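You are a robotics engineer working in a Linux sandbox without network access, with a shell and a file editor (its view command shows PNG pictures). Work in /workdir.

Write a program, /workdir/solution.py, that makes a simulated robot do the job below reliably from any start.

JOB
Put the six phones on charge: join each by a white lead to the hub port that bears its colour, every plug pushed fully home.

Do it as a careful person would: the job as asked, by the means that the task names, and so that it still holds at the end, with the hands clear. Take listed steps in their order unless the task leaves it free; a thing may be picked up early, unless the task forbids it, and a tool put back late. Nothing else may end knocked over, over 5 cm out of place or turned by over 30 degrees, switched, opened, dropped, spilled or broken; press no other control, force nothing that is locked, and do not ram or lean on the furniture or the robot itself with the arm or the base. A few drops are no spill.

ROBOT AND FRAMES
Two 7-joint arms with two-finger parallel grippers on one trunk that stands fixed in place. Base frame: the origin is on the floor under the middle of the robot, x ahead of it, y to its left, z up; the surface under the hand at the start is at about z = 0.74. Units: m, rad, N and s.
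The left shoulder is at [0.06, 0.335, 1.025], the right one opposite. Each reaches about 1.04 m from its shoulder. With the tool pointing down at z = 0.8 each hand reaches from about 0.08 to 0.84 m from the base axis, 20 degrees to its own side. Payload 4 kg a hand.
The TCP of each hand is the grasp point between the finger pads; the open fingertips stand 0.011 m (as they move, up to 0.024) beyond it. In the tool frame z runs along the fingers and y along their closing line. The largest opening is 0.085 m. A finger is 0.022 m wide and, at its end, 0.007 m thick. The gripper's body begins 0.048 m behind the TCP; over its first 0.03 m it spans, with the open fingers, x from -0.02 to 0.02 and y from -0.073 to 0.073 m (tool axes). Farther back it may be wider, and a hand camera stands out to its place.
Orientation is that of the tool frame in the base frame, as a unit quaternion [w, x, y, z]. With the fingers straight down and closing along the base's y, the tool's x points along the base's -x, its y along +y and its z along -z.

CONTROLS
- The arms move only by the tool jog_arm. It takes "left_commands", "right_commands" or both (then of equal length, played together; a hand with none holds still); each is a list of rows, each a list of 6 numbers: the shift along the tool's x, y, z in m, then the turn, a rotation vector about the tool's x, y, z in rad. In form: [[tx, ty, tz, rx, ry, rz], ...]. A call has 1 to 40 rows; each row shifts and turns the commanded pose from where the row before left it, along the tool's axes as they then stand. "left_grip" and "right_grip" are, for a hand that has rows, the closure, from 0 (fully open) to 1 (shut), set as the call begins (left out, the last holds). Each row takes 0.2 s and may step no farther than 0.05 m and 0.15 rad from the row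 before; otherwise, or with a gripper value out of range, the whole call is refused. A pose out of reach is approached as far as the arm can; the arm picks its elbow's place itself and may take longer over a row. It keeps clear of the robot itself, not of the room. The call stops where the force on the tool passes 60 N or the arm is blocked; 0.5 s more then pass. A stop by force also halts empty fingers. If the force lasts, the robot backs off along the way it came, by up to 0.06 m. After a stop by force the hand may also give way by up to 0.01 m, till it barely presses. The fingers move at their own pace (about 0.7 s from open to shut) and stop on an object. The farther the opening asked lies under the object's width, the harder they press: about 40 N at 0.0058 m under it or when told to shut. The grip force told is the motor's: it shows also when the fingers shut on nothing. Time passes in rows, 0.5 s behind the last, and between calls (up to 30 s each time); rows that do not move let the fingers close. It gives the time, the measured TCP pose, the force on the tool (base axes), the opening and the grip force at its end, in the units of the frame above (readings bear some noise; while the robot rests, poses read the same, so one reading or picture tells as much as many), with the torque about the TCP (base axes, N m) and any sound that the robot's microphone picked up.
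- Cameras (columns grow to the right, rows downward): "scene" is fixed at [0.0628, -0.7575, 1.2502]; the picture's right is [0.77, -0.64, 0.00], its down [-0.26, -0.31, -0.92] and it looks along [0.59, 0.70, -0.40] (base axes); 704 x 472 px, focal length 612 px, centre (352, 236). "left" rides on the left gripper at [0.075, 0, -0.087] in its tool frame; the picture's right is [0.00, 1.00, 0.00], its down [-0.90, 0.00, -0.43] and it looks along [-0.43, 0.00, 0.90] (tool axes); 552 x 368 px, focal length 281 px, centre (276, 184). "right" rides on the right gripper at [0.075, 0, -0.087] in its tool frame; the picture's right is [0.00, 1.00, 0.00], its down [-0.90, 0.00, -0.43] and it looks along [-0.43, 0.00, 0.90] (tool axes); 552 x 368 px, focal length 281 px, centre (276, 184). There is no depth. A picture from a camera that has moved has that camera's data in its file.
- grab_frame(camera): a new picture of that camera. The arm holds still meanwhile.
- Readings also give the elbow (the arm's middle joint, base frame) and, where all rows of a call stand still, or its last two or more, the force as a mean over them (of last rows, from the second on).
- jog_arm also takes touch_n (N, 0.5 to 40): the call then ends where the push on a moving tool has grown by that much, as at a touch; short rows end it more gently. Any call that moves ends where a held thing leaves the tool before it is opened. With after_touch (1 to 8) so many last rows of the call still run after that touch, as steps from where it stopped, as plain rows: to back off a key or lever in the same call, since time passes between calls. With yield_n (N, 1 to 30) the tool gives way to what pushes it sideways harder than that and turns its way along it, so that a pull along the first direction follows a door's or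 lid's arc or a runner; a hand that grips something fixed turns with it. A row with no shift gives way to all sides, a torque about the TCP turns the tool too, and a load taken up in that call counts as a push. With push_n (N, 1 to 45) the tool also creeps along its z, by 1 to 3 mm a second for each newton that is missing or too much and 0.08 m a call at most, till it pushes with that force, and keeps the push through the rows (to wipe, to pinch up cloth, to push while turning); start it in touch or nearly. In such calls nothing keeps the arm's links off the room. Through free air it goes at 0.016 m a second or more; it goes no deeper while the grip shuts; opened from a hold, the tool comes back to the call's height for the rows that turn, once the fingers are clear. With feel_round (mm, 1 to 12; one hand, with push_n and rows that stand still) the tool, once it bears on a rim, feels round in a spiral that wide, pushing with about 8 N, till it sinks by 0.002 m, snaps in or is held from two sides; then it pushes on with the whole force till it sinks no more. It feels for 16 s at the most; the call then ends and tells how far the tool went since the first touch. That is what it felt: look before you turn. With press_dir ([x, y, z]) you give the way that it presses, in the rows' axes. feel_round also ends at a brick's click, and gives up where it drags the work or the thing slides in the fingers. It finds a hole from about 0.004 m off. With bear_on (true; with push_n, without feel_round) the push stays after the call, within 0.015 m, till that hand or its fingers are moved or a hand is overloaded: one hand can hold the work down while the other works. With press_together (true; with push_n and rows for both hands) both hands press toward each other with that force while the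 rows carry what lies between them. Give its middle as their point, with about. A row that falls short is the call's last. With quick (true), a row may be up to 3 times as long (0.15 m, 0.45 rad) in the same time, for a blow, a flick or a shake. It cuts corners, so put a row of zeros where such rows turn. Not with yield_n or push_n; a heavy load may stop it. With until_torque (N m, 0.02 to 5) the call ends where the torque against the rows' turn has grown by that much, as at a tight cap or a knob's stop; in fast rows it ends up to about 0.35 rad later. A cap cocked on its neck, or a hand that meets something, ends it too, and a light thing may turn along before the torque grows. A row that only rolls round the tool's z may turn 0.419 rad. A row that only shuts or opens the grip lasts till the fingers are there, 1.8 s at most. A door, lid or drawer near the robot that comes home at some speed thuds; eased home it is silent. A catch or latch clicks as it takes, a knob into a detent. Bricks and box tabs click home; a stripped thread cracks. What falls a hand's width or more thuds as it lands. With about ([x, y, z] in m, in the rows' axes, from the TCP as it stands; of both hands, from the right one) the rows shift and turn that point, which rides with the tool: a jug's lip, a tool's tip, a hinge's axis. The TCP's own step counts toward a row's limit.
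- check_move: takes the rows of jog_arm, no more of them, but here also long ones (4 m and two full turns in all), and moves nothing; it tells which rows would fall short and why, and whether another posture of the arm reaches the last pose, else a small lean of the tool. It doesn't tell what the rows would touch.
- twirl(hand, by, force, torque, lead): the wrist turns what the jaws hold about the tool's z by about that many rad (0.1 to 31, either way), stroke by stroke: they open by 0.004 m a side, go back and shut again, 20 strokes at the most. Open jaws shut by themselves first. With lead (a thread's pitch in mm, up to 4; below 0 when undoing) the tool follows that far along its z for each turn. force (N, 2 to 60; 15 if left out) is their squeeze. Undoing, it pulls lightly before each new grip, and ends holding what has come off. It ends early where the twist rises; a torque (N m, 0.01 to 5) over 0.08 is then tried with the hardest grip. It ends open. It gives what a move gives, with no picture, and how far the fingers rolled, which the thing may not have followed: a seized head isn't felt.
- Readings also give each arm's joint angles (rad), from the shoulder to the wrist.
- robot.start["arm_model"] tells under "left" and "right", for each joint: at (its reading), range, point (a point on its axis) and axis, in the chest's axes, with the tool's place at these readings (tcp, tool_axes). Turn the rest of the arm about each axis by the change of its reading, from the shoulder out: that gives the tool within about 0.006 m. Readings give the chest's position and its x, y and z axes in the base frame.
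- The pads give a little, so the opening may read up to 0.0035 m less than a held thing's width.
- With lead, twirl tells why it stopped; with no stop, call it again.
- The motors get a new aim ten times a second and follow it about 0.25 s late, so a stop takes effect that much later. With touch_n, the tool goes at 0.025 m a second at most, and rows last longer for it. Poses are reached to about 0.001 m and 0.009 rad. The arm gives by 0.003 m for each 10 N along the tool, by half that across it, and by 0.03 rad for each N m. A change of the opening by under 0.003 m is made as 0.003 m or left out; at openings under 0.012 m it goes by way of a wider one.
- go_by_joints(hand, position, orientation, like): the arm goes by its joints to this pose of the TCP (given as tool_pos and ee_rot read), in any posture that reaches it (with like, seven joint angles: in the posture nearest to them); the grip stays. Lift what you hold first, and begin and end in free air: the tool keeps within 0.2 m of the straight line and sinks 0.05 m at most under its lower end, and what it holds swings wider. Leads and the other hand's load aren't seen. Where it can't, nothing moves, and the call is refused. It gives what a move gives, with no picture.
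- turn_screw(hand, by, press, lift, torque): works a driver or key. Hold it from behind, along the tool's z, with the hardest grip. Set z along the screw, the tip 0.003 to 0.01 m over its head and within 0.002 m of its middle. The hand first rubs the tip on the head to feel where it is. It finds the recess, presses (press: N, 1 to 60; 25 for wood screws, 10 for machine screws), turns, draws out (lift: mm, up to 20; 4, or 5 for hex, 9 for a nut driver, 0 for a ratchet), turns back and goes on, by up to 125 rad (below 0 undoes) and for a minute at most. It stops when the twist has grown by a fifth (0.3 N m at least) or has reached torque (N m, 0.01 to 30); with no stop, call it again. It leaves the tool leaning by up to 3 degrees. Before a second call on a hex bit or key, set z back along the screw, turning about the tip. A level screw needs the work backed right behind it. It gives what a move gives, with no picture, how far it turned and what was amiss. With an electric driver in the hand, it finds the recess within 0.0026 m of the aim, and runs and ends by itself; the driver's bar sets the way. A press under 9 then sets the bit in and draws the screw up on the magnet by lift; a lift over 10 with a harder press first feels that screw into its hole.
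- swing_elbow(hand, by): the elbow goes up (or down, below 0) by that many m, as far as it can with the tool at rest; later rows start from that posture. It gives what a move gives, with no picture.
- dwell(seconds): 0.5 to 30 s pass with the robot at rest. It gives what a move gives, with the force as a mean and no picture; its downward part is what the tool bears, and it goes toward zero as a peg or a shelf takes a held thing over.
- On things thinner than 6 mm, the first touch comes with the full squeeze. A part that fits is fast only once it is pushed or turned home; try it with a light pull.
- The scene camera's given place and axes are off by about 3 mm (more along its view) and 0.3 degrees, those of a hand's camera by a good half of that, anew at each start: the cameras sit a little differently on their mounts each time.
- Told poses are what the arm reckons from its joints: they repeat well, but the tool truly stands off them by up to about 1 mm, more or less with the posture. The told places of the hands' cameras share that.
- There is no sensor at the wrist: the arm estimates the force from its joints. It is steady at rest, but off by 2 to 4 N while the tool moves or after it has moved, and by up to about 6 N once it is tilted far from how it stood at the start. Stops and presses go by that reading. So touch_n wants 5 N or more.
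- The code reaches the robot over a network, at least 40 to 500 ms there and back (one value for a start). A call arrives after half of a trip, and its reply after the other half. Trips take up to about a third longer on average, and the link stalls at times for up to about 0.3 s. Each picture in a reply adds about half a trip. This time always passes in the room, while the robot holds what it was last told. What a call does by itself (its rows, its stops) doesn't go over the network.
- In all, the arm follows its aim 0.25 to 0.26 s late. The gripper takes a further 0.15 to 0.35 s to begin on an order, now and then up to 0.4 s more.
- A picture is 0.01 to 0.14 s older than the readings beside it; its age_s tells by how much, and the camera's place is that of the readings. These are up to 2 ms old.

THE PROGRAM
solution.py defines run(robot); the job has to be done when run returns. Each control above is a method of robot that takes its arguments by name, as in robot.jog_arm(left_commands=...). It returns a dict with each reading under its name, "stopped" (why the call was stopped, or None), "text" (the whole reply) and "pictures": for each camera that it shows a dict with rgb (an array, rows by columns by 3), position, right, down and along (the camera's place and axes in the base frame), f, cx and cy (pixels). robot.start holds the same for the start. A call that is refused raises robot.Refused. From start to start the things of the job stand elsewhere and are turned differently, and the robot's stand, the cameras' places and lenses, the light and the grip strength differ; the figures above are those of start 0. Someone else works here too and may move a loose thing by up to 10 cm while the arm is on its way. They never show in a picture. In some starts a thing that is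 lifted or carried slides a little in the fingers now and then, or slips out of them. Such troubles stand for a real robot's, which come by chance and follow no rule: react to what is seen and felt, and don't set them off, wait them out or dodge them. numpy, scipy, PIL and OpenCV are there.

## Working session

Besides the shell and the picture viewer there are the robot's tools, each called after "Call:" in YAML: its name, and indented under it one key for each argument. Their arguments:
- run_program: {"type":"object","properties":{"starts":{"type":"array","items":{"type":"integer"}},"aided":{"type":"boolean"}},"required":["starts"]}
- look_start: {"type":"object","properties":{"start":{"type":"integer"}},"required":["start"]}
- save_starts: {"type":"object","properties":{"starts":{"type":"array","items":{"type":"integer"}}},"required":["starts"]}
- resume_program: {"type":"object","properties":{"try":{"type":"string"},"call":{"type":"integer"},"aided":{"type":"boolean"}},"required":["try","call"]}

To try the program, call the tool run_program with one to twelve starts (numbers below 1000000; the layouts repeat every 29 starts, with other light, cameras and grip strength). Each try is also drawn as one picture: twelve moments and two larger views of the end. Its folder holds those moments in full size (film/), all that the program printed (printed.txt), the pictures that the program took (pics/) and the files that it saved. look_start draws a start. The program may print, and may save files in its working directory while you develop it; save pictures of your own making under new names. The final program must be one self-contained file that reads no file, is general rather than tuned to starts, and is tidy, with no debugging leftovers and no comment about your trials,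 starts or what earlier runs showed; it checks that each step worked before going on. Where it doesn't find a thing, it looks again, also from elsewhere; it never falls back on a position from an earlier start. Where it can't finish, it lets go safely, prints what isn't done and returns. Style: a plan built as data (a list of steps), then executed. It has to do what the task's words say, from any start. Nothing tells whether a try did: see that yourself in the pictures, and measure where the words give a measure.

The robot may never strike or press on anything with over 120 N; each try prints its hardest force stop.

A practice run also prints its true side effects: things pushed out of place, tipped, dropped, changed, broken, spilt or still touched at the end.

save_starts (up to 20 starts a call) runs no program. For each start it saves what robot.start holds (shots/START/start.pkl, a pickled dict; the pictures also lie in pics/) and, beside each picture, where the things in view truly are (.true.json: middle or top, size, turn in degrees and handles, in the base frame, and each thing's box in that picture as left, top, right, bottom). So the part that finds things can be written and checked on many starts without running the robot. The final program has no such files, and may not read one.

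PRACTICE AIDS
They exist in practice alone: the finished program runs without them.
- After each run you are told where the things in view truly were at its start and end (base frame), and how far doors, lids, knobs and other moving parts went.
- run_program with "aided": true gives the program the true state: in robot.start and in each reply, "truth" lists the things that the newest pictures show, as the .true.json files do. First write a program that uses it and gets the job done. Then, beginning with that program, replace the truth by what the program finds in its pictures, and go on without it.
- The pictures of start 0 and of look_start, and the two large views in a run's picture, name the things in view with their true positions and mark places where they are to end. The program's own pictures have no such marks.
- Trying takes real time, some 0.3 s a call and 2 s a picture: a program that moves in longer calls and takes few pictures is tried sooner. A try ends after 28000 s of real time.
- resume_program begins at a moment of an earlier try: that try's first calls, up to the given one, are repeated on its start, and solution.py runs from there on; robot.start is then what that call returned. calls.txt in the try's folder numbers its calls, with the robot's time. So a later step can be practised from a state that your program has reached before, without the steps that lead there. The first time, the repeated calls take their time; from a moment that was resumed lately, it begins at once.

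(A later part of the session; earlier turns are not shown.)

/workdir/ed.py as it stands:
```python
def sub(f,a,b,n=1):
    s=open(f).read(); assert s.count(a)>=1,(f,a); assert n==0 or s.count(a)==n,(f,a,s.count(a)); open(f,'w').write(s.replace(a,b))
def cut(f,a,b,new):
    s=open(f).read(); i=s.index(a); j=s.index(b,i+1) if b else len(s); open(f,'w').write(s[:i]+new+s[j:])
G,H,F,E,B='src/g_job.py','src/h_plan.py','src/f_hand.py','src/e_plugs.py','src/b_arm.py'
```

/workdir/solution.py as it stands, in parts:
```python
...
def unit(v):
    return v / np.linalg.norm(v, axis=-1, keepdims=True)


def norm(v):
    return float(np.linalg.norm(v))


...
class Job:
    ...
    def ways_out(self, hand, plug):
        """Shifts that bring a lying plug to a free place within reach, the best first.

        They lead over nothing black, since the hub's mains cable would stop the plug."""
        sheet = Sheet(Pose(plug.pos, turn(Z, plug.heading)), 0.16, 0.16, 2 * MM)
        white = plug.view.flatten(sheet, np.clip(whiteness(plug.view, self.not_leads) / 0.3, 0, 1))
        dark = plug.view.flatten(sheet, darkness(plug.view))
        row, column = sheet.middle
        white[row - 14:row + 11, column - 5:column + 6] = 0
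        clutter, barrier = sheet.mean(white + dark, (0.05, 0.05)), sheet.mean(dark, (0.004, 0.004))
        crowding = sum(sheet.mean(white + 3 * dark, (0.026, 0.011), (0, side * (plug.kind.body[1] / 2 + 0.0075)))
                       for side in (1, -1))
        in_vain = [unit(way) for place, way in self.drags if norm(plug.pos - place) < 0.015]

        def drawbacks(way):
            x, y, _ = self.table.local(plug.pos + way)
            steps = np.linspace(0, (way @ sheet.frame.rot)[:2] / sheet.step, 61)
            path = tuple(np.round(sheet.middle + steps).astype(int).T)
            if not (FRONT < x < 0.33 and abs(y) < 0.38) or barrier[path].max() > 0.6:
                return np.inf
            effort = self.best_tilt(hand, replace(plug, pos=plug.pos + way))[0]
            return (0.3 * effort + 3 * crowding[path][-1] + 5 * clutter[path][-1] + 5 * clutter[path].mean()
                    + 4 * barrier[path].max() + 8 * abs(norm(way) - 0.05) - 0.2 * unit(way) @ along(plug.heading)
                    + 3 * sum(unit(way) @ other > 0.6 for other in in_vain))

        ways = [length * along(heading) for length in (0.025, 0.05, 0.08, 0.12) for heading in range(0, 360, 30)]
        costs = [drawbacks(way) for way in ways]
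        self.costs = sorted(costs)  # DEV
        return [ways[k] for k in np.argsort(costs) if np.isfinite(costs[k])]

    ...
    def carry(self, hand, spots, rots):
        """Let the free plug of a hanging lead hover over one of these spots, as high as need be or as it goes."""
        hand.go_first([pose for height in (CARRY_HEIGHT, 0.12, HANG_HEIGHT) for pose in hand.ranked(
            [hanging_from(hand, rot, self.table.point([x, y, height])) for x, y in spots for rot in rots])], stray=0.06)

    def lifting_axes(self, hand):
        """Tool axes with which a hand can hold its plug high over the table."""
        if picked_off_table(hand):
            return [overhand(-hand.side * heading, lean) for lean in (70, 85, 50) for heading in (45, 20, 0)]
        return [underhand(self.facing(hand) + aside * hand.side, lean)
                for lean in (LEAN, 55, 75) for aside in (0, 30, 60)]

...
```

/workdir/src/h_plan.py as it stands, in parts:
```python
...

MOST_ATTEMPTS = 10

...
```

```bash
cd /workdir && sed -n 420,820p src/g_job.py
```

```text
        hand.let_hang()
        self.bare.clear()

    # ------------------------------------------------------------ taking a hanging plug

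    def grip_at(self, taker, place):
        return Pose(place, underhand(self.facing(taker), 0)) * held_at(LEAN).inverse()

    def lookout(self, taker, place, aside):
        """A pose from which the camera sees a hanging plug against the table."""
        heading = self.facing(taker) + aside * taker.side
        rot = underhand(heading, 25)
        return Pose(place + 0.17 * (Z - along(heading)) - rot @ CAMERA, rot)

    def stations_for(self, taker):
        """Free places in front of the hub where this hand can take a hanging plug; another first at each attempt."""
        planner = taker.planner(alone=True, opening=0.04)

        def effort(place):
            grip = self.grip_at(taker, place)
            aside = min(planner.effort(self.lookout(taker, place, angle)) + (angle < 0) for angle in (35, -35))
            return planner.effort(grip, self.lookout(taker, place, 0)) + aside + 3 * abs(place[1])

        places = sorted((self.before_robot(FRONT, y, HANG_HEIGHT) for y in np.arange(-0.16, 0.17, 0.04)), key=effort)
        return np.roll(places[:4], -self.attempt, 0)

    def holding_pose(self, holder, place):
        rot = overhand(self.facing(holder), 70) if picked_off_table(holder) else underhand(self.facing(holder), 5)
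        return hanging_from(holder, rot, place)

    def hand_over(self):
        """Let the lead hang from the hand that holds it, and take its free plug with the other.

        Where that fails again and again, the plug may be caught among the phones and is lifted out from above."""
        holder = next(hand for hand in self.rig.hands if hand.plug)
        station = self.stations_for(holder.other)[0]
        hold = self.holding_pose(holder, station)
        self.park(holder.other)
        if self.attempt % 3 == 2:
            self.carry(holder, [(x, y * holder.side) for x in (0.11, 0.07) for y in (0, 0.06)], self.lifting_axes(holder))
        elif norm(holder.pose.pos - hold.pos) > 0.13:
            self.lift_lead(holder)
        x, y, _ = self.table.local(holder.pose.pos)
        if x > 0:
            y = np.sign(y) * 0.22 if abs(y) > 0.16 else y
            self.carry(holder, [(x, y) for x in (FRONT, -0.05, 0)], (hold.rot, holder.pose.rot))
        if norm(holder.pose.pos - hold.pos) > 0.13:
            self.carry(holder, [self.table.local(station)[:2]], [hold.rot])
        holder.go(hold, stray=0.03)
        self.take(holder.other, station)

    def hang_anew(self, unkink=False):
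        """Let the plug that is not well held hang from the other hand; give the hand that let go, and the place."""
        first = min(self.rig.hands, key=lambda hand: (self.well_held(hand), hand.pose.pos[2]))
        second, stations = first.other, self.stations_for(first)
        rolled = first.pose.pos[2] > second.pose.pos[2] + 0.3 and picked_off_table(first)
        if max(self.table.local(hand.pose.pos)[0] for hand in self.rig.hands) > 0.02:
            self.rig.go_together({hand: self.raised(hand.pose) for hand in self.rig.hands})
            self.rig.go_together({hand: self.raised(self.grip_at(hand, stations[0] + 0.14 * hand.side * Y))
                                  for hand in self.rig.hands})
        elif rolled:
            rot = underhand(self.facing(first), np.clip(lean_of(first.plug) - 55, 5, LEAN))
            first.go(Pose(second.pose.pos + vec(0, 0.22 * first.side, 0.2), rot), stray=0.08,
                     tether=(second.pose.pos, 0.42))
        rot = underhand(self.facing(first), LEAN)
        for station in stations:
            with contextlib.suppress(NoWay):
                self.rig.go_together({second: self.holding_pose(second, station),
                                      first: Pose(station + 0.03 * Z - rot @ first.plug.pos, rot)}, spans=[0.41])
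                break
        else:
            raise NoWay("the hands have no way to let the lead hang")
        if unkink and first.doubtful:
            self.pull_taut(first, 0)
        first.let_hang()
        if rolled:
            self.turn_lead(second, station, station, 40 * first.side)
        return first, station

    def grip_anew(self):
        self.take(*self.hang_anew(unkink=True))

    def turn_lead(self, holder, place, station, degrees):
        """Turn the plug that hangs at a place, as far as the arm can, and bring it to the station.

        Half a turn less does as well. The wrist must not wind up, since it has to turn back with both plugs held."""
        wound = wrap(bearing(holder.pose.rot[:, 1]) - bearing(self.holding_pose(holder, station).rot[:, 1]))
        turns = sorted((abs(whole) * (1 - 0.7 * share), share * whole)
                       for whole in (degrees, wrap(degrees + 180)) for share in (1, 0.8, 0.6, 0.4, 0))
        holder.go_first([holder.pose.turned(turn(Z, angle), place).shifted(station - place)
                         for _, angle in turns if not angle or abs(wound + angle) < 115],
                        stray=0.04, tether=(station, 2 * LEAD_LENGTH))

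    def sight_hanging(self, taker, station):
        """Look at a hanging plug from two sides; again if the pictures don't agree, as it may still have swung."""
        planner = taker.planner()
        aside = min((35, -35), key=lambda angle: planner.effort(self.lookout(taker, station, angle)) + (angle < 0))
        for enough in (0.68, 0.6):
            views = []
            for angle in (aside, 0):
                taker.go(self.lookout(taker, station, angle), stray=0.05, then=self.grip_at(taker, station))
                self.rig.wait(1 if views else 4)
                views.append(taker.look())
            plug, share = hanging_plug(views, station, taker.kind)
            if share > enough:
                return plug, views
            print('   again', round(share, 2))  # DEV
        return None, views

    def present(self, taker, station):
        """Have the other hand turn and shift the lead till its plug hangs handily; give it, and pictures of it."""
        def effort(plug):
            return taker.planner().effort(grip_for(taker, plug).backed(0.04), grip_for(taker, plug))

        for turns in range(4):
            plug, views = self.sight_hanging(taker, station)
            if plug is None:
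                self.turn_lead(taker.other, station, station - 0.01 * Z, 70 * taker.side * (-1) ** self.attempt)
                continue
            yaw = wrap(bearing(plug.rot[:, 1]) - 90 - self.facing(taker))
            near = (np.abs(plug.pos - station) < (0.04, 0.06, 0.03)).all()
            if abs(yaw) < 35 + 5 * turns and near and np.isfinite(effort(plug)):
                return plug, views
            best = min((-25, -10, 10, 25), key=lambda goal: abs(goal) / 25 + abs(goal - yaw) / 100
                       + effort(Pose(station, turn(Z, goal - yaw) @ plug.rot)))
            print('   presenting anew', round(yaw), best, (plug.pos - station).round(3))  # DEV
            self.turn_lead(taker.other, plug.pos, station, best - yaw)
        raise Setback("the plug was not seen to hang handily")

    def close_in(self, taker, plug):
        """Bring the open fingers round a hanging plug; give its pose then, and the share of it that shows.

        Where the plug backs away, the hand is pushing its cord and has to lean more."""
        for lean in (LEAN, MOST_LEAN):
            taker.jog(grip_for(taker, plug, lean), step=0.01)
            seen, share = follow_hanging(taker.look(), taker.kind, plug)
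            self.report('near', seen, taker.kind, share)  # DEV
            backed = -plug.local(seen.pos)[0]
            if backed < 3.5 * MM:
                break
            print('   pushed', round(backed * 1e3, 1))  # DEV
        grip = grip_for(taker, seen, lean).shifted(backed * plug.rot[:, 0] * (backed > 3.5 * MM))
        if share > 0.35 and norm(grip.pos - taker.pose.pos) > 2 * MM:
            taker.jog(grip, step=5 * MM)
        return seen, share

    def catch(self, taker, station):
        """Shut the fingers on the plug that hangs at the station; give the share of it that shows then."""
        taker.open_to(0.04)
        plug, views = self.present(taker, station)
        taker.go(grip_for(taker, plug).backed(0.04), stray=0.03, then=grip_for(taker, plug))
        plug, share = refit_hanging(views + [taker.look()], taker.kind, plug)
        self.report('near', plug, taker.kind, share)  # DEV
        if share > 0.4:
            plug, share = self.close_in(taker, plug)
        if share <= 0.35 or not taker.grip(plug, taker.kind):
            print('   width', taker.opening)  # DEV
            taker.let_hang()
            raise Setback("the fingers missed the hanging plug")
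        return self.check_grip(taker, taker.look())

    def pull_taut(self, lower, degrees):
        """Pull a lead straight, slanting away from the lower hand by so many degrees, and ease it off again."""
        upper, slant = lower.other, turn(along(self.facing(lower) + 90), degrees)
        hold, pull, planner = upper.pose, 0.11 * slant @ Z, upper.planner()
        aslant = [hold.turned(slant, lower.pose.pos) * Pose(np.zeros(3), turn(Y, more))
                  for more in (0, -15, 15, -30, 30)]
        aslant.sort(key=lambda pose: sum(np.isinf(planner.effort(pose.shifted(share * pull)))
                                         for share in (0, 0.3, 0.5, 0.75)))
        tether = lower.pose.pos, norm(hold.pos - lower.pose.pos) + 0.015
        with contextlib.suppress(NoWay):
            upper.go_first(aslant, stray=0.05, tether=tether)
            slack = upper.pose
            upper.nudge(pull, step=4 * MM, touch_n=6)
            print('   taut', (upper.pose.pos - slack.pos).round(3), upper.force)  # DEV
            upper.jog(slack)
            upper.go(hold, stray=0.05, tether=tether)

    def straighten(self, hand):
        """Bend the cord behind a plug that has just been caught against its kink, and pull it taut."""
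        plug = hand.pose * hand.plug
        slant, rise = (SLANT, 0.035) if pitch_of(plug) > 0 else (0, 0)
        lean = lean_of(hand.plug) + np.clip(pitch_of(plug), -30, 30) - slant
        rots = [underhand(heading, np.clip(lean - less, 22, 72)) for less in (0, 10, 20, 30)
                for heading in (bearing(plug.rot[:, 1]) - 90, self.facing(hand), self.facing(hand) - 25 * hand.side)]
        with contextlib.suppress(NoWay):
            hand.go_first([Pose(plug.pos + rise * Z - rot @ hand.plug.pos, rot) for rot in rots], stray=0.03)
        print('   bend', round(lean_of(hand.plug)), round(pitch_of(plug)), round(pitch_of(hand.pose * hand.plug)))  # DEV
        self.pull_taut(hand, slant)

    def take(self, taker, station):
        """Take the plug that hangs at the station, tip first; anew if it doesn't look as it should in the fingers."""
        for enough in (0.48, 0.42, 0, 0):
            if self.catch(taker, station) > enough and self.well_held(taker):
                return
            self.straighten(taker)
            taker.let_hang()
        raise Setback("the plug could not be taken tip first")

    def check_grip(self, hand, view):
        """Measure in a picture how a hand holds its plug; give the share of it that shows."""
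        plug, share = follow_plug(view, hand.kind, hand.pose * hand.plug, 16)
        self.report('held', plug, hand.kind, share, hand)  # DEV
        hand.plug = hand.pose.inverse() * plug
        return share

    # ------------------------------------------------------------ plugging in

    def tool_for(self, hand, hole):
        """The tool's pose with the held plug's tip just at the mouth of a hole."""
        return Pose(hole + hand.kind.tip[2] * Z, self.hub.rot @ DOWNWARD) * hand.plug.inverse()

    def feel_rim(self, hand, hole):
        """Touch the top beside a socket with the held plug; give the tool's pose there."""
        beside = self.hub.rot @ vec(0, -0.021 if hand.kind is LARGE else -0.017, 0)
        hand.jog(self.tool_for(hand, hole).shifted(beside + 7 * MM * Z), step=0.01)
        felt = hand.nudge(-0.016 * Z, step=MM, touch_n=6)["stopped"]
        touching = hand.pose
        print('   touch', ((hand.tip - hole - beside) * 1e3).round(1), hand.force, bool(felt))  # DEV
        hand.nudge((HOVER + 2 * MM) * Z, step=3 * MM)
        if not felt:
            hand.doubtful = self.attempt > 0
            raise Setback("the top beside the socket was not felt")
        return touching

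    def aim(self, hand, hole, touching):
        """Look at a socket and at the tip from just above, or from aside where a cord hides it.

        Gives the socket's place as the tip has to meet it."""
        def on_rim(place):
            sight = place - self.tool_for(hand, place).shifted(HOVER * Z).point(hand.mount)
            return place + sight * ((touching * hand.plug).point(hand.kind.tip[2] * Z)[2] - place[2]) / sight[2]

        for shift in PEEKS:
            hand.jog(self.tool_for(hand, on_rim(hole)).shifted(self.hub.rot @ shift), step=0.01)
            view = hand.look()
            self.check_grip(hand, view)
            seen = spot_hole(view, Pose(on_rim(hole), self.hub.rot), hand.kind, 0.005)
            print('   aim', None if seen is None else ((seen - on_rim(hole)) * 1e3).round(1), round(spot_hole.c, 2))  # DEV
            if seen is not None:
                return seen
        return on_rim(hole)

    def press(self, hand, hole):
        """Push the held plug down and ease off again; tell whether it snapped home, and how deep it went."""
        rest, heard, pushed, snapped = hand.force, len(self.rig.sounds), 0, False
        depth, force = hole[2] - hand.tip[2], 0
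        first_depth = depth
        while force < (12 if depth < MOUTH else 52) and pushed < 0.09 and not (snapped and force > 15):
            aside = 0.6 * (hole - hand.tip) if depth < MOUTH else 0.15 * MM * (hand.force - rest)
            down = 3 * MM if depth < MOUTH else 4 * MM
            hand.nudge(vec(*aside[:2], -down), step=2 * MM)
            pushed += down
            depth, force = hole[2] - hand.tip[2], hand.force[2] - rest[2]
            snapped = any("snap" in sound for sound in self.rig.sounds[heard:])
            print('    push', ((hand.tip - hole) * 1e3).round(1), (hand.force - rest).round())  # DEV
        hand.nudge(max(pushed + first_depth - depth - 1.5 * MM, 0) * Z, step=4 * MM)
        return snapped, depth

    def push_home(self, hand, hole):
        """Push the held plug into a hole; tell whether it went home. A tip that meets the rim is lifted off.

        Where the plug stops short deep in the hole, the fingers take it farther back and push again."""
        hand.settle(self.tool_for(hand, hole).shifted(1.5 * MM * Z))
        snapped, depth = self.press(hand, hole)
        if not snapped and depth > hand.kind.tip[2] - 3.5 * MM:
            print('   STUCK')  # DEV
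            plug = hand.pose * hand.plug
            hand.release(hand.kind.body[1] + 0.006)
            hand.nudge(3.5 * MM * Z, step=2 * MM)
            if not hand.grip(plug, hand.kind):
                raise Slipped("the plug got away at the socket")
            snapped, depth = self.press(hand, hole)
            snapped = snapped or abs(depth - hand.kind.tip[2]) < MM
        if not snapped:
            hand.nudge((depth + HOVER + 2 * MM) * Z, step=2 * MM)
        return snapped

    def plug_in(self, hand, tether):
        hole, views = self.link.holes[hand.kind], []
        for shift in APPROACH:
            mouth = self.tool_for(hand, hole)
            if norm(mouth.pos + shift - hand.pose.pos) > 3 * MM:
                hand.go(mouth.shifted(shift), stray=0.04, tether=tether, then=mouth)
            views.append(hand.look())
            self.check_grip(hand, views[-1])
        seen = locate_hole(views, Pose(hole, self.hub.rot), hand.kind, 0.008)
        print('   hole', None if seen is None else ((seen - hole) * 1e3).round(1))  # DEV
        hole, felt_with = hole if seen is None else seen, None
        for dither in DITHER:
            for _ in range(3):
                if felt_with is None or norm(hand.plug.pos - felt_with.pos) > MM:
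                    felt_with, touching = hand.plug, self.feel_rim(hand, hole)
                    hole = self.aim(hand, hole, touching)
            if self.push_home(hand, hole + self.hub.rot @ vec(*dither, 0) * MM):
                break
            hole = self.aim(hand, hole, touching)
        else:
            hand.doubtful = True
            raise Setback("the plug did not go in")
        self.link.plugged.add(hand.kind)
        self.map_obstacles()
        hand.release(hand.kind.body[1] + 0.012)
        hand.jog(hand.pose.backed(0.07))
        hand.look()  # DEV

    def raised(self, pose):
        return Pose(vec(*pose.pos[:2], self.table.pos[2] + CROSS_HEIGHT), pose.rot)

    def cross_over(self, goals):
        """Lift the lead in both hands, carry it over the things on the table, and lower it to these poses."""
        low = min(self.rig.hands, key=lambda hand: hand.pose.pos[2])
        if self.hub.local(low.pose.pos)[0] < FRONT / 2:
            self.rig.go_together({hand: self.raised(self.grip_at(hand, low.pose.pos + 0.14 * hand.side * Y))
                                  for hand in self.rig.hands})
        self.rig.go_together({hand: self.raised(goal) for hand, goal in goals.items()})
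        self.rig.go_together(goals)

    def plug_phone(self):
        left, right = self.rig.hands
        socket = self.link.holes[SMALL]
        beside = self.hub.local(socket)[1] + 0.24
        wait = left.ranked([Pose(self.hub.point([x, beside, 0.24]), self.hub.rot @ underhand(heading, LEAN))
                            for x in (0.04, 0.1) for heading in (-60, -90)], alone=True)[0]
        self.cross_over({left: wait, right: self.tool_for(right, socket).shifted(APPROACH[0])})
        self.plug_in(right, (left.pose.pos, LEAD_SPAN))

    def plug_hub(self):
        left, right = self.rig.hands
        self.park(right)
        port, tether = self.link.holes[LARGE], (self.link.holes[SMALL], 0.36)
        mouth = self.tool_for(left, port)
        above = [Pose(port + self.hub.rot @ vec(-0.01, 0, z), self.hub.rot @ underhand(heading, lean))
                 for z in (0.22, 0.18) for heading in (0, -30, -60) for lean in (LEAN, 15)]
        left.go_by_way_of(above, mouth.shifted(APPROACH[0]), 0.05, tether, mouth)
        self.plug_in(left, tether)
        left.go_any([left.pose.shifted(vec(0, y, z)) for y in (0, 0.06) for z in (0.16, 0.1)], stray=0.04)

    # ------------------------------------------------------------ taking a lead back

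    def hold_phone_down(self):
        """Press the phone into its rack with the left fingertips, beside its plug."""
        hand = self.rig.left
        hand.open_to(0)
        top = self.link.holes[SMALL] + 0.03 * self.hub.rot[:, 1]
        presses = [fingertips_on(top + 0.01 * Z, axes(self.facing(hand), lean))
                   for axes, lean in ((overhand, 30), (underhand, 30), (overhand, 40), (overhand, 50))]
        presses = [press for press in presses if len(hand.arm.postures(press.shifted(-0.02 * Z))[0])] or presses
        hand.go_any([press.backed(0.08) for press in presses])
        hand.jog(hand.pose.backed(-0.08), step=0.01)
        hand.nudge(-0.016 * Z, step=1.5 * MM, touch_n=8)
        hand.bear_down(35)
        if hand.force[2] < 20 or abs(hand.pose.pos[2] - fingertips_on(top, hand.pose.rot).pos[2]) > 6 * MM:
            raise Setback("the fingers don't bear on the top of the phone")

    def pull_out(self, hand, plug, kind, grip):
        """Take a seated plug and pull it out of its socket."""
        hand.jog(grip, step=0.01)
        if not hand.grip(plug, kind):
            raise Setback("the fingers missed the seated plug")
        pops = self.pops_heard()
        for _ in range(8):
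            hand.nudge(8 * MM * Z, step=2 * MM)
            if self.pops_heard() > pops:
                hand.doubtful = True
                self.pops_checked += 1
                self.link.plugged.clear()
                self.map_obstacles()
                return hand.nudge(0.02 * Z)
            if hand.force[2] < -48 or hand.pose.pos[2] > grip.pos[2] + 0.015:
                break
        hand.jog(grip, step=2 * MM)
        hand.release(kind.body[1] + 0.014)
        raise Setback("the plug did not come out")

    def unplug(self):
        """Pull out the one plug of a lead whose other plug can't be put in, so as to begin with it anew.

        The hub is screwed down. A phone has to be held, and its plug is taken by its flat faces to leave room."""
        left, right = self.rig.hands
        if left.plug:
            left.let_hang(0.03)
        self.draw_back()
        if LARGE in self.link.plugged:
            hand, kind, plug = left, LARGE, Pose(self.link.holes[LARGE], self.hub.rot @ DOWNWARD)
            grip = plug * held_at(min(LEAN, left.most_lean)).inverse()
        else:
            hand, kind, plug = right, SMALL_FLAT, Pose(self.link.holes[SMALL], underhand(self.facing(right), 0))
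            grip = plug.shifted(-6 * MM * self.hub.rot[:, 1]) * held_at(MOST_LEAN).inverse()
        hand.open_to(kind.body[1] + 0.014)
        hand.go(grip.backed(0.08), then=grip)
        try:
            if hand is right:
                self.hold_phone_down()
            self.pull_out(hand, plug, kind, grip)
        finally:
            if hand is right:
                left.jog(left.pose.backed(0.08))
            if not hand.plug:
                hand.let_hang(kind.body[1] + 0.014)
```

```bash
cd /workdir && export OMP_NUM_THREADS=1 OPENBLAS_NUM_THREADS=1 && cp -r src src_old8 && python3 - <<'E'
from ed import *
sub(G, """        in_vain = [unit(way) for place, way in self.drags if norm(plug.pos - place) < 0.015]
""", """        in_vain = [sign * unit(way) for start, way in self.drags
                   for place, sign in ((start, 1), (start + way, 1), (start + way, -1))
                   if norm(plug.pos - place) < 0.015]
""")
sub('src/h_plan.py', "MOST_ATTEMPTS = 10", "MOST_ATTEMPTS = 15")
sub(G, """            self.carry(holder, [(x, y * holder.side) for x in (0.11, 0.07) for y in (0, 0.06)], self.lifting_axes(holder))
""", """            spots = [(x, y * holder.side) for x in (0.11, 0.07) for y in (0, 0.06)]
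            self.carry(holder, spots, self.lifting_axes(holder))
""")
E
cat build.py; python3 build.py final; wc -l solution.py; awk 'length > 120 {print FILENAME": "FNR": "length}' solution.py; grep -n "DEV\|STATS\|_snap\|_resumed\|report(\|print(\|open(\|pickle\|truth" solution.py; python3 -m pyflakes solution.py 2>&1 | head
```

```text
import sys,glob
# build.py [final | exp.py]
parts=[f for f in sorted(glob.glob('src/[a-y]_*.py'))]
a=sys.argv[1] if len(sys.argv)>1 else ''
s=''.join(open(f).read() for f in parts)
if a.endswith('.py'): s+=open(a).read()
if a=='final': s=''.join(l for l in s.splitlines(True) if not l.rstrip().endswith('# DEV'))
if a!='final': s+=open('src/z_dev.py').read()
open('solution.py','w').write(s.rstrip()+'\n')
compile(s,'solution.py','exec'); print(len(s.split('\n')),'lines')
2102 lines
2101 solution.py
2083:            print(f"{step.name}: {setback}")
2096:        print("All six phones are on charge.")
2101:    print(f"Not done: {failed.name}. Phones that are not on charge: {', '.join(missing) or 'none'}.")
python3.13: No module named pyflakes
```

```bash
cd /workdir && sed -n 1,520p solution.py
```

```text
"""Join six phones to the hub ports of their colours with six white leads.

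For each phone a lead is lifted off the table by one plug, so that the other plug hangs straight
down. The second hand takes that plug, the first hand lets go and takes its own plug again as it
hangs. Both plugs then point down in the same known grip, and are pushed home one after the other.
"""
import contextlib
import functools
import heapq
import itertools
from dataclasses import dataclass, field, replace

import cv2
import numpy as np
from scipy.optimize import least_squares, linear_sum_assignment
from scipy.spatial.transform import Rotation, Slerp

MM = 0.001
X, Y, Z = np.eye(3)


class Setback(Exception):
    """A step did not work out."""


class NoWay(Setback):
    """The arm has no safe way to a pose."""


class Slipped(Setback):
    """A plug has left the fingers."""


# ---------------------------------------------------------------- geometry

def vec(*values):
    return np.array(values, float)


def unit(v):
    return v / np.linalg.norm(v, axis=-1, keepdims=True)


def norm(v):
    return float(np.linalg.norm(v))


def turn(axis, degrees):
    return Rotation.from_rotvec(axis * np.radians(degrees)).as_matrix()


def wrap(angle, period=360.0):
    return (angle + period / 2) % period - period / 2


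def bearing(v):
    return float(np.degrees(np.arctan2(v[1], v[0])))


def along(heading):
    return turn(Z, heading) @ X


def underhand(heading, lean):
    """Tool axes with the fingers leaning from straight down toward a heading, camera beneath."""
    return turn(Z, heading) @ turn(Y, -lean) @ np.diag([-1.0, 1.0, -1.0])


def overhand(heading, lean):
    """The same with the camera on top."""
    return underhand(heading, lean) @ turn(Z, 180)


@dataclass
class Pose:
    pos: np.ndarray
    rot: np.ndarray

    def point(self, local):
        return self.pos + np.asarray(local) @ self.rot.T

    def local(self, point):
        return (np.asarray(point) - self.pos) @ self.rot

    def __mul__(self, inner):
        return Pose(self.point(inner.pos), self.rot @ inner.rot)

    def inverse(self):
        return Pose(-self.pos @ self.rot, self.rot.T)

    def shifted(self, shift):
        return Pose(self.pos + shift, self.rot)

    def backed(self, distance):
        return self.shifted(-distance * self.rot[:, 2])

    def turned(self, rot, about):
        return Pose(about + rot @ (self.pos - about), rot @ self.rot)

    def turn_to(self, other):
        return Rotation.from_matrix(self.rot.T @ other.rot).as_rotvec()

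    def toward(self, other, share):
        part = Rotation.from_rotvec(share * self.turn_to(other)).as_matrix()
        return Pose(self.pos + share * (other.pos - self.pos), self.rot @ part)


# ---------------------------------------------------------------- arms

WRIST = 0.3095          # from the middle of the wrist to the TCP
FULL_OPENING = 0.085
CAMERA = vec(0.075, 0, -0.087)
FINGER_END = 0.024      # how far the nearly shut fingers stand beyond the TCP
PAD_HALF = 0.011


def zyz_angles(rot):
    """Both sets of z-y-z angles of a stack of rotations."""
    a = np.arctan2(rot[:, 1, 2], rot[:, 0, 2])
    b = np.arccos(np.clip(rot[:, 2, 2], -1, 1))
    c = np.arctan2(rot[:, 2, 1], -rot[:, 2, 0])
    return np.stack([a, b, c], 1), np.stack([a + np.pi, -b, c + np.pi], 1)


class Arm:
    """Kinematics and rough shape of one arm; all methods work on stacks of postures."""

    SWIVELS = np.radians(np.arange(-72, 73, 12))
    # Balls that cover the wrist and the gripper: x, y, z in the tool frame, and radius.
    HAND = np.array([
        [0, 0, -0.265, 0.046], [0, 0, -0.215, 0.046], [0, 0, -0.17, 0.046], [0, 0, -0.125, 0.042],
        [0.055, 0.025, -0.165, 0.025], [0.055, -0.025, -0.165, 0.025], [0.08, 0, -0.1, 0.022],
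        [-0.048, 0, -0.11, 0.02], [0, 0.025, -0.085, 0.036], [0, -0.025, -0.085, 0.036],
        [0, 0.046, -0.052, 0.021], [0, -0.046, -0.052, 0.021]])

    def __init__(self, model, chest):
        self.low, self.high = np.array(model["range"]).T
        self.points = np.array(model["point"]) + chest
        self.axes = unit(np.array(model["axis"]))
        self.tcp = np.array(model["tcp"]) + chest
        self.tool = Rotation.from_matrix(np.array(model["tool_axes"]).T).as_matrix()
        upright = self.chain(-np.array([model["at"]]))
        self.tcp, self.tool, self.points, self.axes = (part[0] for part in upright)
        self.shoulder = self.points[1]
        self.upper = self.points[3, 2] - self.points[1, 2]
        self.fore = self.points[5, 2] - self.points[3, 2]
        self.refused = []   # postures to which the robot would not go lately

    def chain(self, q):
        """TCP, tool axes, joint points and joint axes."""
        rot, shift = np.tile(np.eye(3), (len(q), 1, 1)), np.zeros((len(q), 3))
        points, axes = [], []
        for point, axis, angle in zip(self.points, self.axes, q.T):
            points.append(rot @ point + shift)
            axes.append(rot @ axis)
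            k = np.cross(np.eye(3), axis)
            angle = angle[:, None, None]
            rot = rot @ (np.eye(3) + np.sin(angle) * k + (1 - np.cos(angle)) * (k @ k))
            shift = points[-1] - rot @ point
        return rot @ self.tcp + shift, rot @ self.tool, np.stack(points, 1), np.stack(axes, 1)

    def _miss(self, q, pose):
        tcp, tool, points, axes = self.chain(q)
        twist = Rotation.from_matrix(pose.rot @ tool.transpose(0, 2, 1)).as_rotvec()
        jacobian = np.concatenate([np.cross(axes, tcp[:, None] - points), 0.3 * axes], 2)
        return np.hstack([pose.pos - tcp, 0.3 * twist]), jacobian.transpose(0, 2, 1)

    def postures(self, pose):
        """Postures that reach a pose, and how awkward each one is."""
        reach = pose.backed(WRIST).pos - self.shoulder
        span, out = norm(reach), unit(reach)
        if not 0.24 < span < self.upper + self.fore - 0.004:
            return np.zeros((0, 7)), np.zeros(0)
        mid = (self.upper ** 2 - self.fore ** 2 + span ** 2) / (2 * span)
        up = unit(Z - out * out[2])
        circle = np.outer(np.cos(self.SWIVELS), up) + np.outer(np.sin(self.SWIVELS), np.cross(up, out))
        elbow = mid * out + np.sqrt(self.upper ** 2 - mid ** 2) * circle
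        upper, fore = unit(elbow), unit(reach - elbow)
        hinge = unit(np.cross(upper, fore))
        at_shoulder = np.stack([np.cross(hinge, upper), hinge, upper], 2)
        at_elbow = np.stack([np.cross(hinge, fore), hinge, fore], 2)
        at_wrist = at_elbow.transpose(0, 2, 1) @ pose.rot @ self.tool.T
        bend = np.arccos((upper * fore).sum(1))[:, None]
        q = np.vstack([np.hstack([a, bend, b])
                       for a in zyz_angles(at_shoulder) for b in zyz_angles(at_wrist)])
        q = wrap(q * np.sign(self.axes.sum(1)), 2 * np.pi)
        for _ in range(5):
            miss, jac = self._miss(q, pose)
            pull = np.linalg.solve(jac @ jac.transpose(0, 2, 1) + 1e-4 * np.eye(6), miss[..., None])
            q = q + np.clip((jac.transpose(0, 2, 1) @ pull)[..., 0], -0.2, 0.2)
        miss, jac = self._miss(q, pose)
        room = np.minimum(q - self.low, self.high - q)
        agility = np.linalg.svd(jac, compute_uv=False)[:, -1]
        cost = (12 * (np.maximum(0, 0.45 - room) ** 2).sum(1) + 1.2 * np.tile(self.SWIVELS, 4) ** 2
                + 20 * np.maximum(0, 0.08 - agility) + 0.05 * (q[:, [2, 4]] ** 2).sum(1) + 0.3 * (q[:, 5] < 0))
        good = (np.linalg.norm(miss, axis=1) < 0.5 * MM) & (room.min(1) > 0.04)
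        return q[good], cost[good]

    def even_parts(self, q0, q1):
        """Postures on the way from one to another, so close together that the tool turns evenly between them."""
        for count in itertools.count(1):
            q = np.linspace(q0, q1, 4 * count + 1)
            tool = Rotation.from_matrix(self.chain(q)[1])
            even = Slerp(np.arange(0, len(q), 4), tool[::4])(np.arange(len(q)))
            if (even.inv() * tool).magnitude().max() < np.radians(1.7):
                return q[4::4]

    def balls(self, q, opening):
        """Middles and radii of balls that cover the arm."""
        tcp, tool, points, _ = self.chain(q)
        side = opening / 2
        end = FINGER_END - 0.013 * (opening / FULL_OPENING) ** 3
        fingers = [[x, sign * (side + out), end + z, radius] for sign in (1, -1) for x, out, z, radius in (
            (0, 0.014, -0.048, 0.016), (0, 0.007, -0.025, 0.012),
            (0.006, 0.003, -0.005, 0.005), (-0.006, 0.003, -0.005, 0.005))]
        hand = np.vstack([self.HAND, fingers])
        links = [points[:, a] + share * (points[:, b] - points[:, a])
                 for a, b in ((1, 3), (3, 5)) for share in (0.25, 0.5, 0.75, 1)]
        middles = np.concatenate([np.stack(links, 1), tcp[:, None] + hand[:, :3] @ tool.transpose(0, 2, 1)], 1)
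        return middles, np.concatenate([np.full(len(links), 0.052), hand[:, 3]])


@dataclass
class Block:
    """A box to keep clear of: its corners in a frame, the gap wanted, and the least gap.

    One without a least gap holds only slack cords; the arm goes round it where it can."""
    frame: Pose
    low: tuple
    high: tuple
    gap: float
    least: float = -2 * MM

    def distance(self, points):
        local = self.frame.local(points)
        outside = np.maximum(self.low - local, local - self.high)
        return np.linalg.norm(np.maximum(outside, 0), axis=-1) + np.minimum(outside.max(-1), 0)


BASE = Pose(np.zeros(3), np.eye(3))
ARM_GAP, LEAST_ARM_GAP = 0.03, 4 * MM
TRUNK = Block(BASE, (-0.09, -0.04, 0), (-0.02, 0.04, 1.8), 0.04, LEAST_ARM_GAP)


class Planner:
    """Finds chains of postures between which an arm can go by its joints without touching anything."""

    # Ways that are tried: the number of legs, how far the hand rises midway, and how far the fingers are raised.
    BENDS = ((1, 0, 0), (2, 0, 0), (3, 0, 0), (2, 0.08, 0), (3, 0, 25), (4, 0, 45), (4, 0.06, 0), (6, 0, 0),
             (6, 0, 25), (6, 0, 50), (6, -0.08, 30), (4, 0.16, 0))

    def __init__(self, arm, opening, blocks, other_balls, sway):
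        self.arm, self.opening, self.blocks, self.other = arm, opening, blocks, other_balls
        self.sway = sway    # by how much more than needed the tool may turn on its way
        self.gaps = np.array([block.gap for block in blocks] + 2 * [ARM_GAP])
        self.least = np.array([block.least for block in blocks] + 2 * [LEAST_ARM_GAP])
        self.hard = np.isfinite(self.least)

    def clearance(self, q):
        """For each posture: the gap to each block, to the other arm, and from the hand to its own shoulder."""
        middles, radii = self.arm.balls(q, self.opening)
        gaps = [(block.distance(middles) - radii).min(1) for block in self.blocks]
        column = self.arm.shoulder - np.outer([0, 0.08, 0.16, 0.24], Z)
        for first, (others, sizes) in ((0, self.other), (7, (column, np.full(4, 0.055)))):
            apart = np.linalg.norm(middles[:, first:, None] - others, axis=-1)
            gaps.append((apart - radii[first:, None] - sizes).min((1, 2)))
        return np.stack(gaps, 1)

    def postures(self, pose):
        q, cost = self.arm.postures(pose)
        if not len(q):
            return q, cost
        gaps = self.clearance(q)
        cost = cost + 25 * np.maximum(0, self.gaps - gaps)[:, self.hard].sum(1)
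        free = (gaps > self.least).all(1)
        for refused in self.arm.refused:
            free &= np.abs(q - refused).max(1) > 0.15
        return q[free], cost[free]

    def effort(self, *poses):
        """How awkward it is to reach all these poses; infinite where one is out of reach."""
        return sum(self.postures(pose)[1].min(initial=np.inf) for pose in poses)

    def _passes(self, q0, q1, stray, tether, wary):
        q = np.linspace(q0, q1, int(np.abs(q1 - q0).max() / 0.06) + 3)
        tcp, tool = self.arm.chain(q)[:2]
        line = tcp[-1] - tcp[0]
        share = np.clip((tcp - tcp[0]) @ line / (line @ line + 1e-9), 0, 1)
        if np.linalg.norm(tcp - tcp[0] - np.outer(share, line), axis=1).max() > stray:
            return False
        if tcp[:, 2].min() < min(tcp[0, 2], tcp[-1, 2]) - 0.04:
            return False
        turned = [np.arccos(np.clip(((tool * end).sum((1, 2)) - 1) / 2, -1, 1)) for end in (tool[0], tool[-1])]
        free_to_spin = tether is None and tool[:, 2, 2].max() < -0.8
        if (turned[0] + turned[1] - turned[0][-1]).max() > self.sway and not free_to_spin:
            return False
        if tether is not None:
            stretch = np.linalg.norm(tcp - tether[0], axis=1)
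            if stretch.max() > max(tether[1], stretch[0] + 0.01):
                return False
        gaps = self.clearance(q)
        clear = (gaps >= np.minimum(self.gaps, np.minimum(gaps[0], gaps[-1])) - 4 * MM).all(0)
        return bool(clear[self.hard | wary].all())

    def _through(self, q0, layers, passes):
        """The cheapest chain of postures, one from each layer, whose legs all pass; None if none is found."""
        layers, edges, tested = [(q0[None], 0)] + layers, [], {}
        for (a, _), (b, cost) in zip(layers, layers[1:]):
            change = np.abs(a[:, None] - b)
            edges.append(0.6 * change.max(2) + 0.1 * change.sum(2) + cost * (1 if b is layers[-1][0] else 0.3))
        for _ in range(25 * len(edges)):
            picks, total = cheapest_chain(edges)
            if np.isinf(total):
                break
            for k, edge in enumerate(zip(picks, picks[1:])):
                if (k, edge) not in tested:
                    tested[k, edge] = passes(layers[k][0][edge[0]], layers[k + 1][0][edge[1]])
                if not tested[k, edge]:
                    edges[k][edge] = np.inf
                    break
            else:
                return [q[pick] for (q, _), pick in zip(layers[1:], picks[1:])]
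        return None

    def route(self, start, q0, goal, stray, tether, then=None):
        """Poses and postures to go through, the goal last; from there the pose then is to be easy to reach.

        Stray is how far the hand may leave the straight line; tether is a point and how far it may get from it."""
        if tether is not None and norm(goal.pos - tether[0]) > max(tether[1], norm(start.pos - tether[0])):
            raise NoWay("the lead is too short")
        ends, cost = self.postures(goal)
        if not len(ends):
            raise NoWay(f"{np.round(goal.pos, 3)} is out of reach")
        later, more = self.arm.postures(then or goal)
        if then and len(later):
            cost = 0.5 * cost + (1.5 * np.abs(ends[:, None] - later).max(2, initial=0) + more).min(1)
        to_cords = self.clearance(np.array([q0, ends[cost.argmin()]]))[:, ~self.hard]
        wariness = (True, False) if to_cords.size and to_cords.min() > -0.02 else (False,)
        for wary, slack, (legs, rise, lean) in itertools.product(wariness, (1, 5), self.BENDS):
            poses = []
            for share in np.arange(1, legs) / legs:
                pose, bulge = start.toward(goal, share), np.sin(np.pi * share)
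                lifted = turn(unit(np.cross(pose.rot[:, 2], Z) + 1e-9), lean * bulge)
                poses.append(Pose(pose.pos + rise * bulge * Z, lifted @ pose.rot))
            easy = cost < cost.min() + slack
            layers = [self.postures(pose) for pose in poses] + [(ends[easy], cost[easy])]
            if all(len(q) for q, _ in layers):
                chain = self._through(q0, layers, lambda a, b: self._passes(a, b, stray, tether, wary))
                if chain:
                    return list(zip(poses + [goal], chain))
        raise NoWay(f"no safe way to {np.round(goal.pos, 3)}")


def cheapest_chain(edges):
    """The cheapest way through layers that are joined by these tables of costs."""
    total, parents = np.zeros(1), []
    for table in edges:
        through = total[:, None] + table
        parents.append(through.argmin(0))
        total = through.min(0)
    picks = [int(total.argmin())]
    for parent in reversed(parents):
        picks.append(int(parent[picks[-1]]))
    return picks[::-1], float(total.min())


# ---------------------------------------------------------------- pictures

class View:
    """A picture, with the camera that took it from the point eye."""

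    def __init__(self, shot, eye):
        self.rgb = shot["rgb"].astype(np.float32)
        self.grey = self.rgb @ np.float32([0.5, 0.35, 0.15])
        self.axes = np.array([shot["right"], shot["down"], shot["along"]])
        self.eye = eye
        self.lens = np.array([[shot["f"], 0, shot["cx"] - 0.5], [0, shot["f"], shot["cy"] - 0.5], [0, 0, 1]])

    def edge_ways(self):
        """For each pixel a vector at twice the angle of the slope there; its length is near 1 on any clear edge."""
        smooth = cv2.GaussianBlur(self.rgb, (0, 0), 0.7)
        slope = cv2.Sobel(smooth, -1, 1, 0) + 1j * cv2.Sobel(smooth, -1, 0, 1)
        power = (np.abs(slope) ** 2).sum(2)
        scale = np.maximum(power, 0.5 * cv2.dilate(power, np.ones((3, 3)))) + 3 * np.percentile(power, 40) + 30
        ways = (slope ** 2).sum(2) / scale
        return np.dstack([ways.real, ways.imag]).astype(np.float32)

    def project(self, points):
        seen = (np.asarray(points) - self.eye) @ (self.lens @ self.axes).T
        return seen[..., :2] / seen[..., 2:]

    def sees(self, point, border=6):
        pixel, size = self.project(point), vec(*self.grey.shape[::-1])
        return (point - self.eye) @ self.axes[2] > 0 and (pixel > border).all() and (pixel < size - border).all()

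    def sample(self, pixels):
        u, v = np.moveaxis(pixels.astype(np.float32), -1, 0)
        return cv2.remap(self.rgb, u, v, cv2.INTER_CUBIC, borderMode=cv2.BORDER_REPLICATE)

    def flatten(self, sheet, image=None):
        """The picture as if painted on a sheet; black where the sheet is out of view."""
        rays = np.column_stack([sheet.step * sheet.frame.rot[:, 1], sheet.step * sheet.frame.rot[:, 0],
                                sheet.point(0, 0) - self.eye])
        return cv2.warpPerspective(self.rgb if image is None else image, self.lens @ self.axes @ rays,
                                   sheet.shape[::-1], flags=cv2.INTER_LINEAR | cv2.WARP_INVERSE_MAP)


class Sheet:
    """A grid round the origin of a frame: rows run along the frame's x, columns along its y."""

    def __init__(self, frame, half_x, half_y, step):
        self.frame, self.step = frame, step
        self.middle = np.round(vec(half_x, half_y) / step).astype(int)
        self.shape = tuple(int(n) for n in 2 * self.middle + 1)

    def point(self, row, column):
        return self.frame.point(np.append((vec(row, column) - self.middle) * self.step, 0))

    def mean(self, image, size, at=(0, 0)):
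        """For each cell, the mean over a rectangle of this size that lies off the cell by at."""
        def comb(length):
            cells = length / self.step
            reach = int(np.ceil(cells / 2 - 0.5))
            weights = np.clip(cells / 2 + 0.5 - np.abs(np.arange(-reach, reach + 1)), 0, 1)
            return (weights / weights.sum()).astype(np.float32)
        means = cv2.sepFilter2D(image, -1, comb(size[1]), comb(size[0]))
        if at == (0, 0):
            return means
        shift = np.float32([[1, 0, -at[1] / self.step], [0, 1, -at[0] / self.step]])
        return cv2.warpAffine(means, shift, self.shape[::-1])

    def only_middle(self, score, reach):
        """The score with all that lies farther than reach from the origin made worthless."""
        steps = int(reach / self.step)
        window = tuple(slice(middle - steps, middle + steps + 1) for middle in self.middle)
        kept = np.full(self.shape, score.min())
        kept[window] = score[window]
        return kept

    def peak(self, score):
        """The place and the height of the highest score."""
        row, column = np.unravel_index(score.argmax(), score.shape)
        shifts = []
        for line, k in ((score[:, column], row), (score[row], column)):
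            a, b, c = line[k - 1:k + 2] if 0 < k < len(line) - 1 else (0, 1, 0)
            shifts.append(0.5 * (c - a) / max(2 * b - a - c, 1e-9))
        return self.point(row + shifts[0], column + shifts[1]), float(score[row, column])


def meeting_point(views, points):
    """Where the lines from the cameras through these points meet, and by how much they miss."""
    across = [np.eye(3) - np.outer(d, d) for d in (unit(p - view.eye) for view, p in zip(views, points))]
    spot = np.linalg.solve(sum(across), sum(m @ view.eye for m, view in zip(across, views)))
    return spot, max(norm(m @ (spot - view.eye)) for m, view in zip(across, views))


def saturation(rgb):
    return (rgb.max(-1) - rgb.min(-1)) / (rgb.max(-1) + 25)


def seek_edges(view, starts, ends, brighter, reach, trust=1.0):
    """Look across short stretches for an edge that, with this much trust, is brighter on the side of these points.

    Gives the pixel where each edge was found, its normal, and how steep it is."""
    a, b = view.project(starts), view.project(ends)
    middle = (a + b) / 2
    normal = unit(b - a) @ np.array([[0.0, 1], [-1, 0]])
    normal *= np.sign(((view.project(brighter) - middle) * normal).sum(1))[:, None]
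    steps = np.arange(-reach - 0.75, reach + 0.76, 0.25)
    profile = np.mean([view.sample((middle + share * (b - a))[:, None] + steps[:, None] * normal[:, None])
                       for share in (-0.4, -0.2, 0, 0.2, 0.4)], 0)
    change = profile[:, 6:] - profile[:, :-6]
    slope = np.sqrt((change ** 2).mean(2)) * np.where(change.sum(2) > 0, 1, 1 - np.reshape(trust, (-1, 1)))
    before, top, after = slope[:, :-2], slope[:, 1:-1], slope[:, 2:]
    crests = top * ((top >= before) & (top >= after))
    best = (np.sqrt(crests) * np.exp(-0.5 * (steps[4:-4] / reach) ** 2)).argmax(1)
    before, top, after, crest = (part[np.arange(len(best)), best] for part in (before, top, after, crests))
    nudge = np.clip(0.5 * (after - before) / np.maximum(2 * top - before - after, 1e-6), -1, 1)
    return middle + (steps[best + 4] + 0.25 * nudge)[:, None] * normal, normal, crest


def stretches(start, end, count):
    """A line cut into equal stretches: their starts and their ends."""
    cuts = np.linspace(start, end, count + 1)
    return cuts[:-1], cuts[1:]


def find_mount(shot, tool):
    """The camera's place in the tool frame, from the grey strips on the sides of the open fingers.

    Where they don't show clearly, it is the place that the camera is meant to have."""
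    inner, outer, rear = 44.35 * MM, 49.52 * MM, -26.06 * MM
    pieces, brighter = [], []
    for side in (1, -1):
        for start, end, count in (((inner, rear + 0.002), (inner, rear + 0.03), 8),
                                  ((outer, rear + 0.002), (outer, rear + 0.02), 5),
                                  ((inner + 0.0008, rear), (outer - 0.0008, rear), 3)):
            pieces.append(stretches(*(vec(PAD_HALF, side * y, z) for y, z in (start, end)), count))
            brighter += [vec(PAD_HALF, side * (inner + outer) / 2, rear + 0.015)] * count
    starts, ends = (tool.point(np.vstack(part)) for part in zip(*pieces))
    view = View(shot, tool.point(CAMERA))

    def misses(shift):
        view.eye = tool.point(CAMERA + shift * MM)
        return ((view.project((starts + ends) / 2) - pixels) * normals).sum(1)

    shift = np.zeros(3)
    for reach in (12, 5, 2):
        view.eye = tool.point(CAMERA + shift * MM)
        pixels, normals, _ = seek_edges(view, starts, ends, tool.point(brighter), reach)
        shift = least_squares(misses, shift, loss="cauchy", f_scale=reach / 4).x
    return CAMERA + shift * MM if np.median(np.abs(misses(shift))) < 0.4 else CAMERA


# ---------------------------------------------------------------- the hub and the phones

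TABLE_ABOUT = 0.74
HUB_HEIGHT = 0.041
PORT_PITCH = 0.042
```

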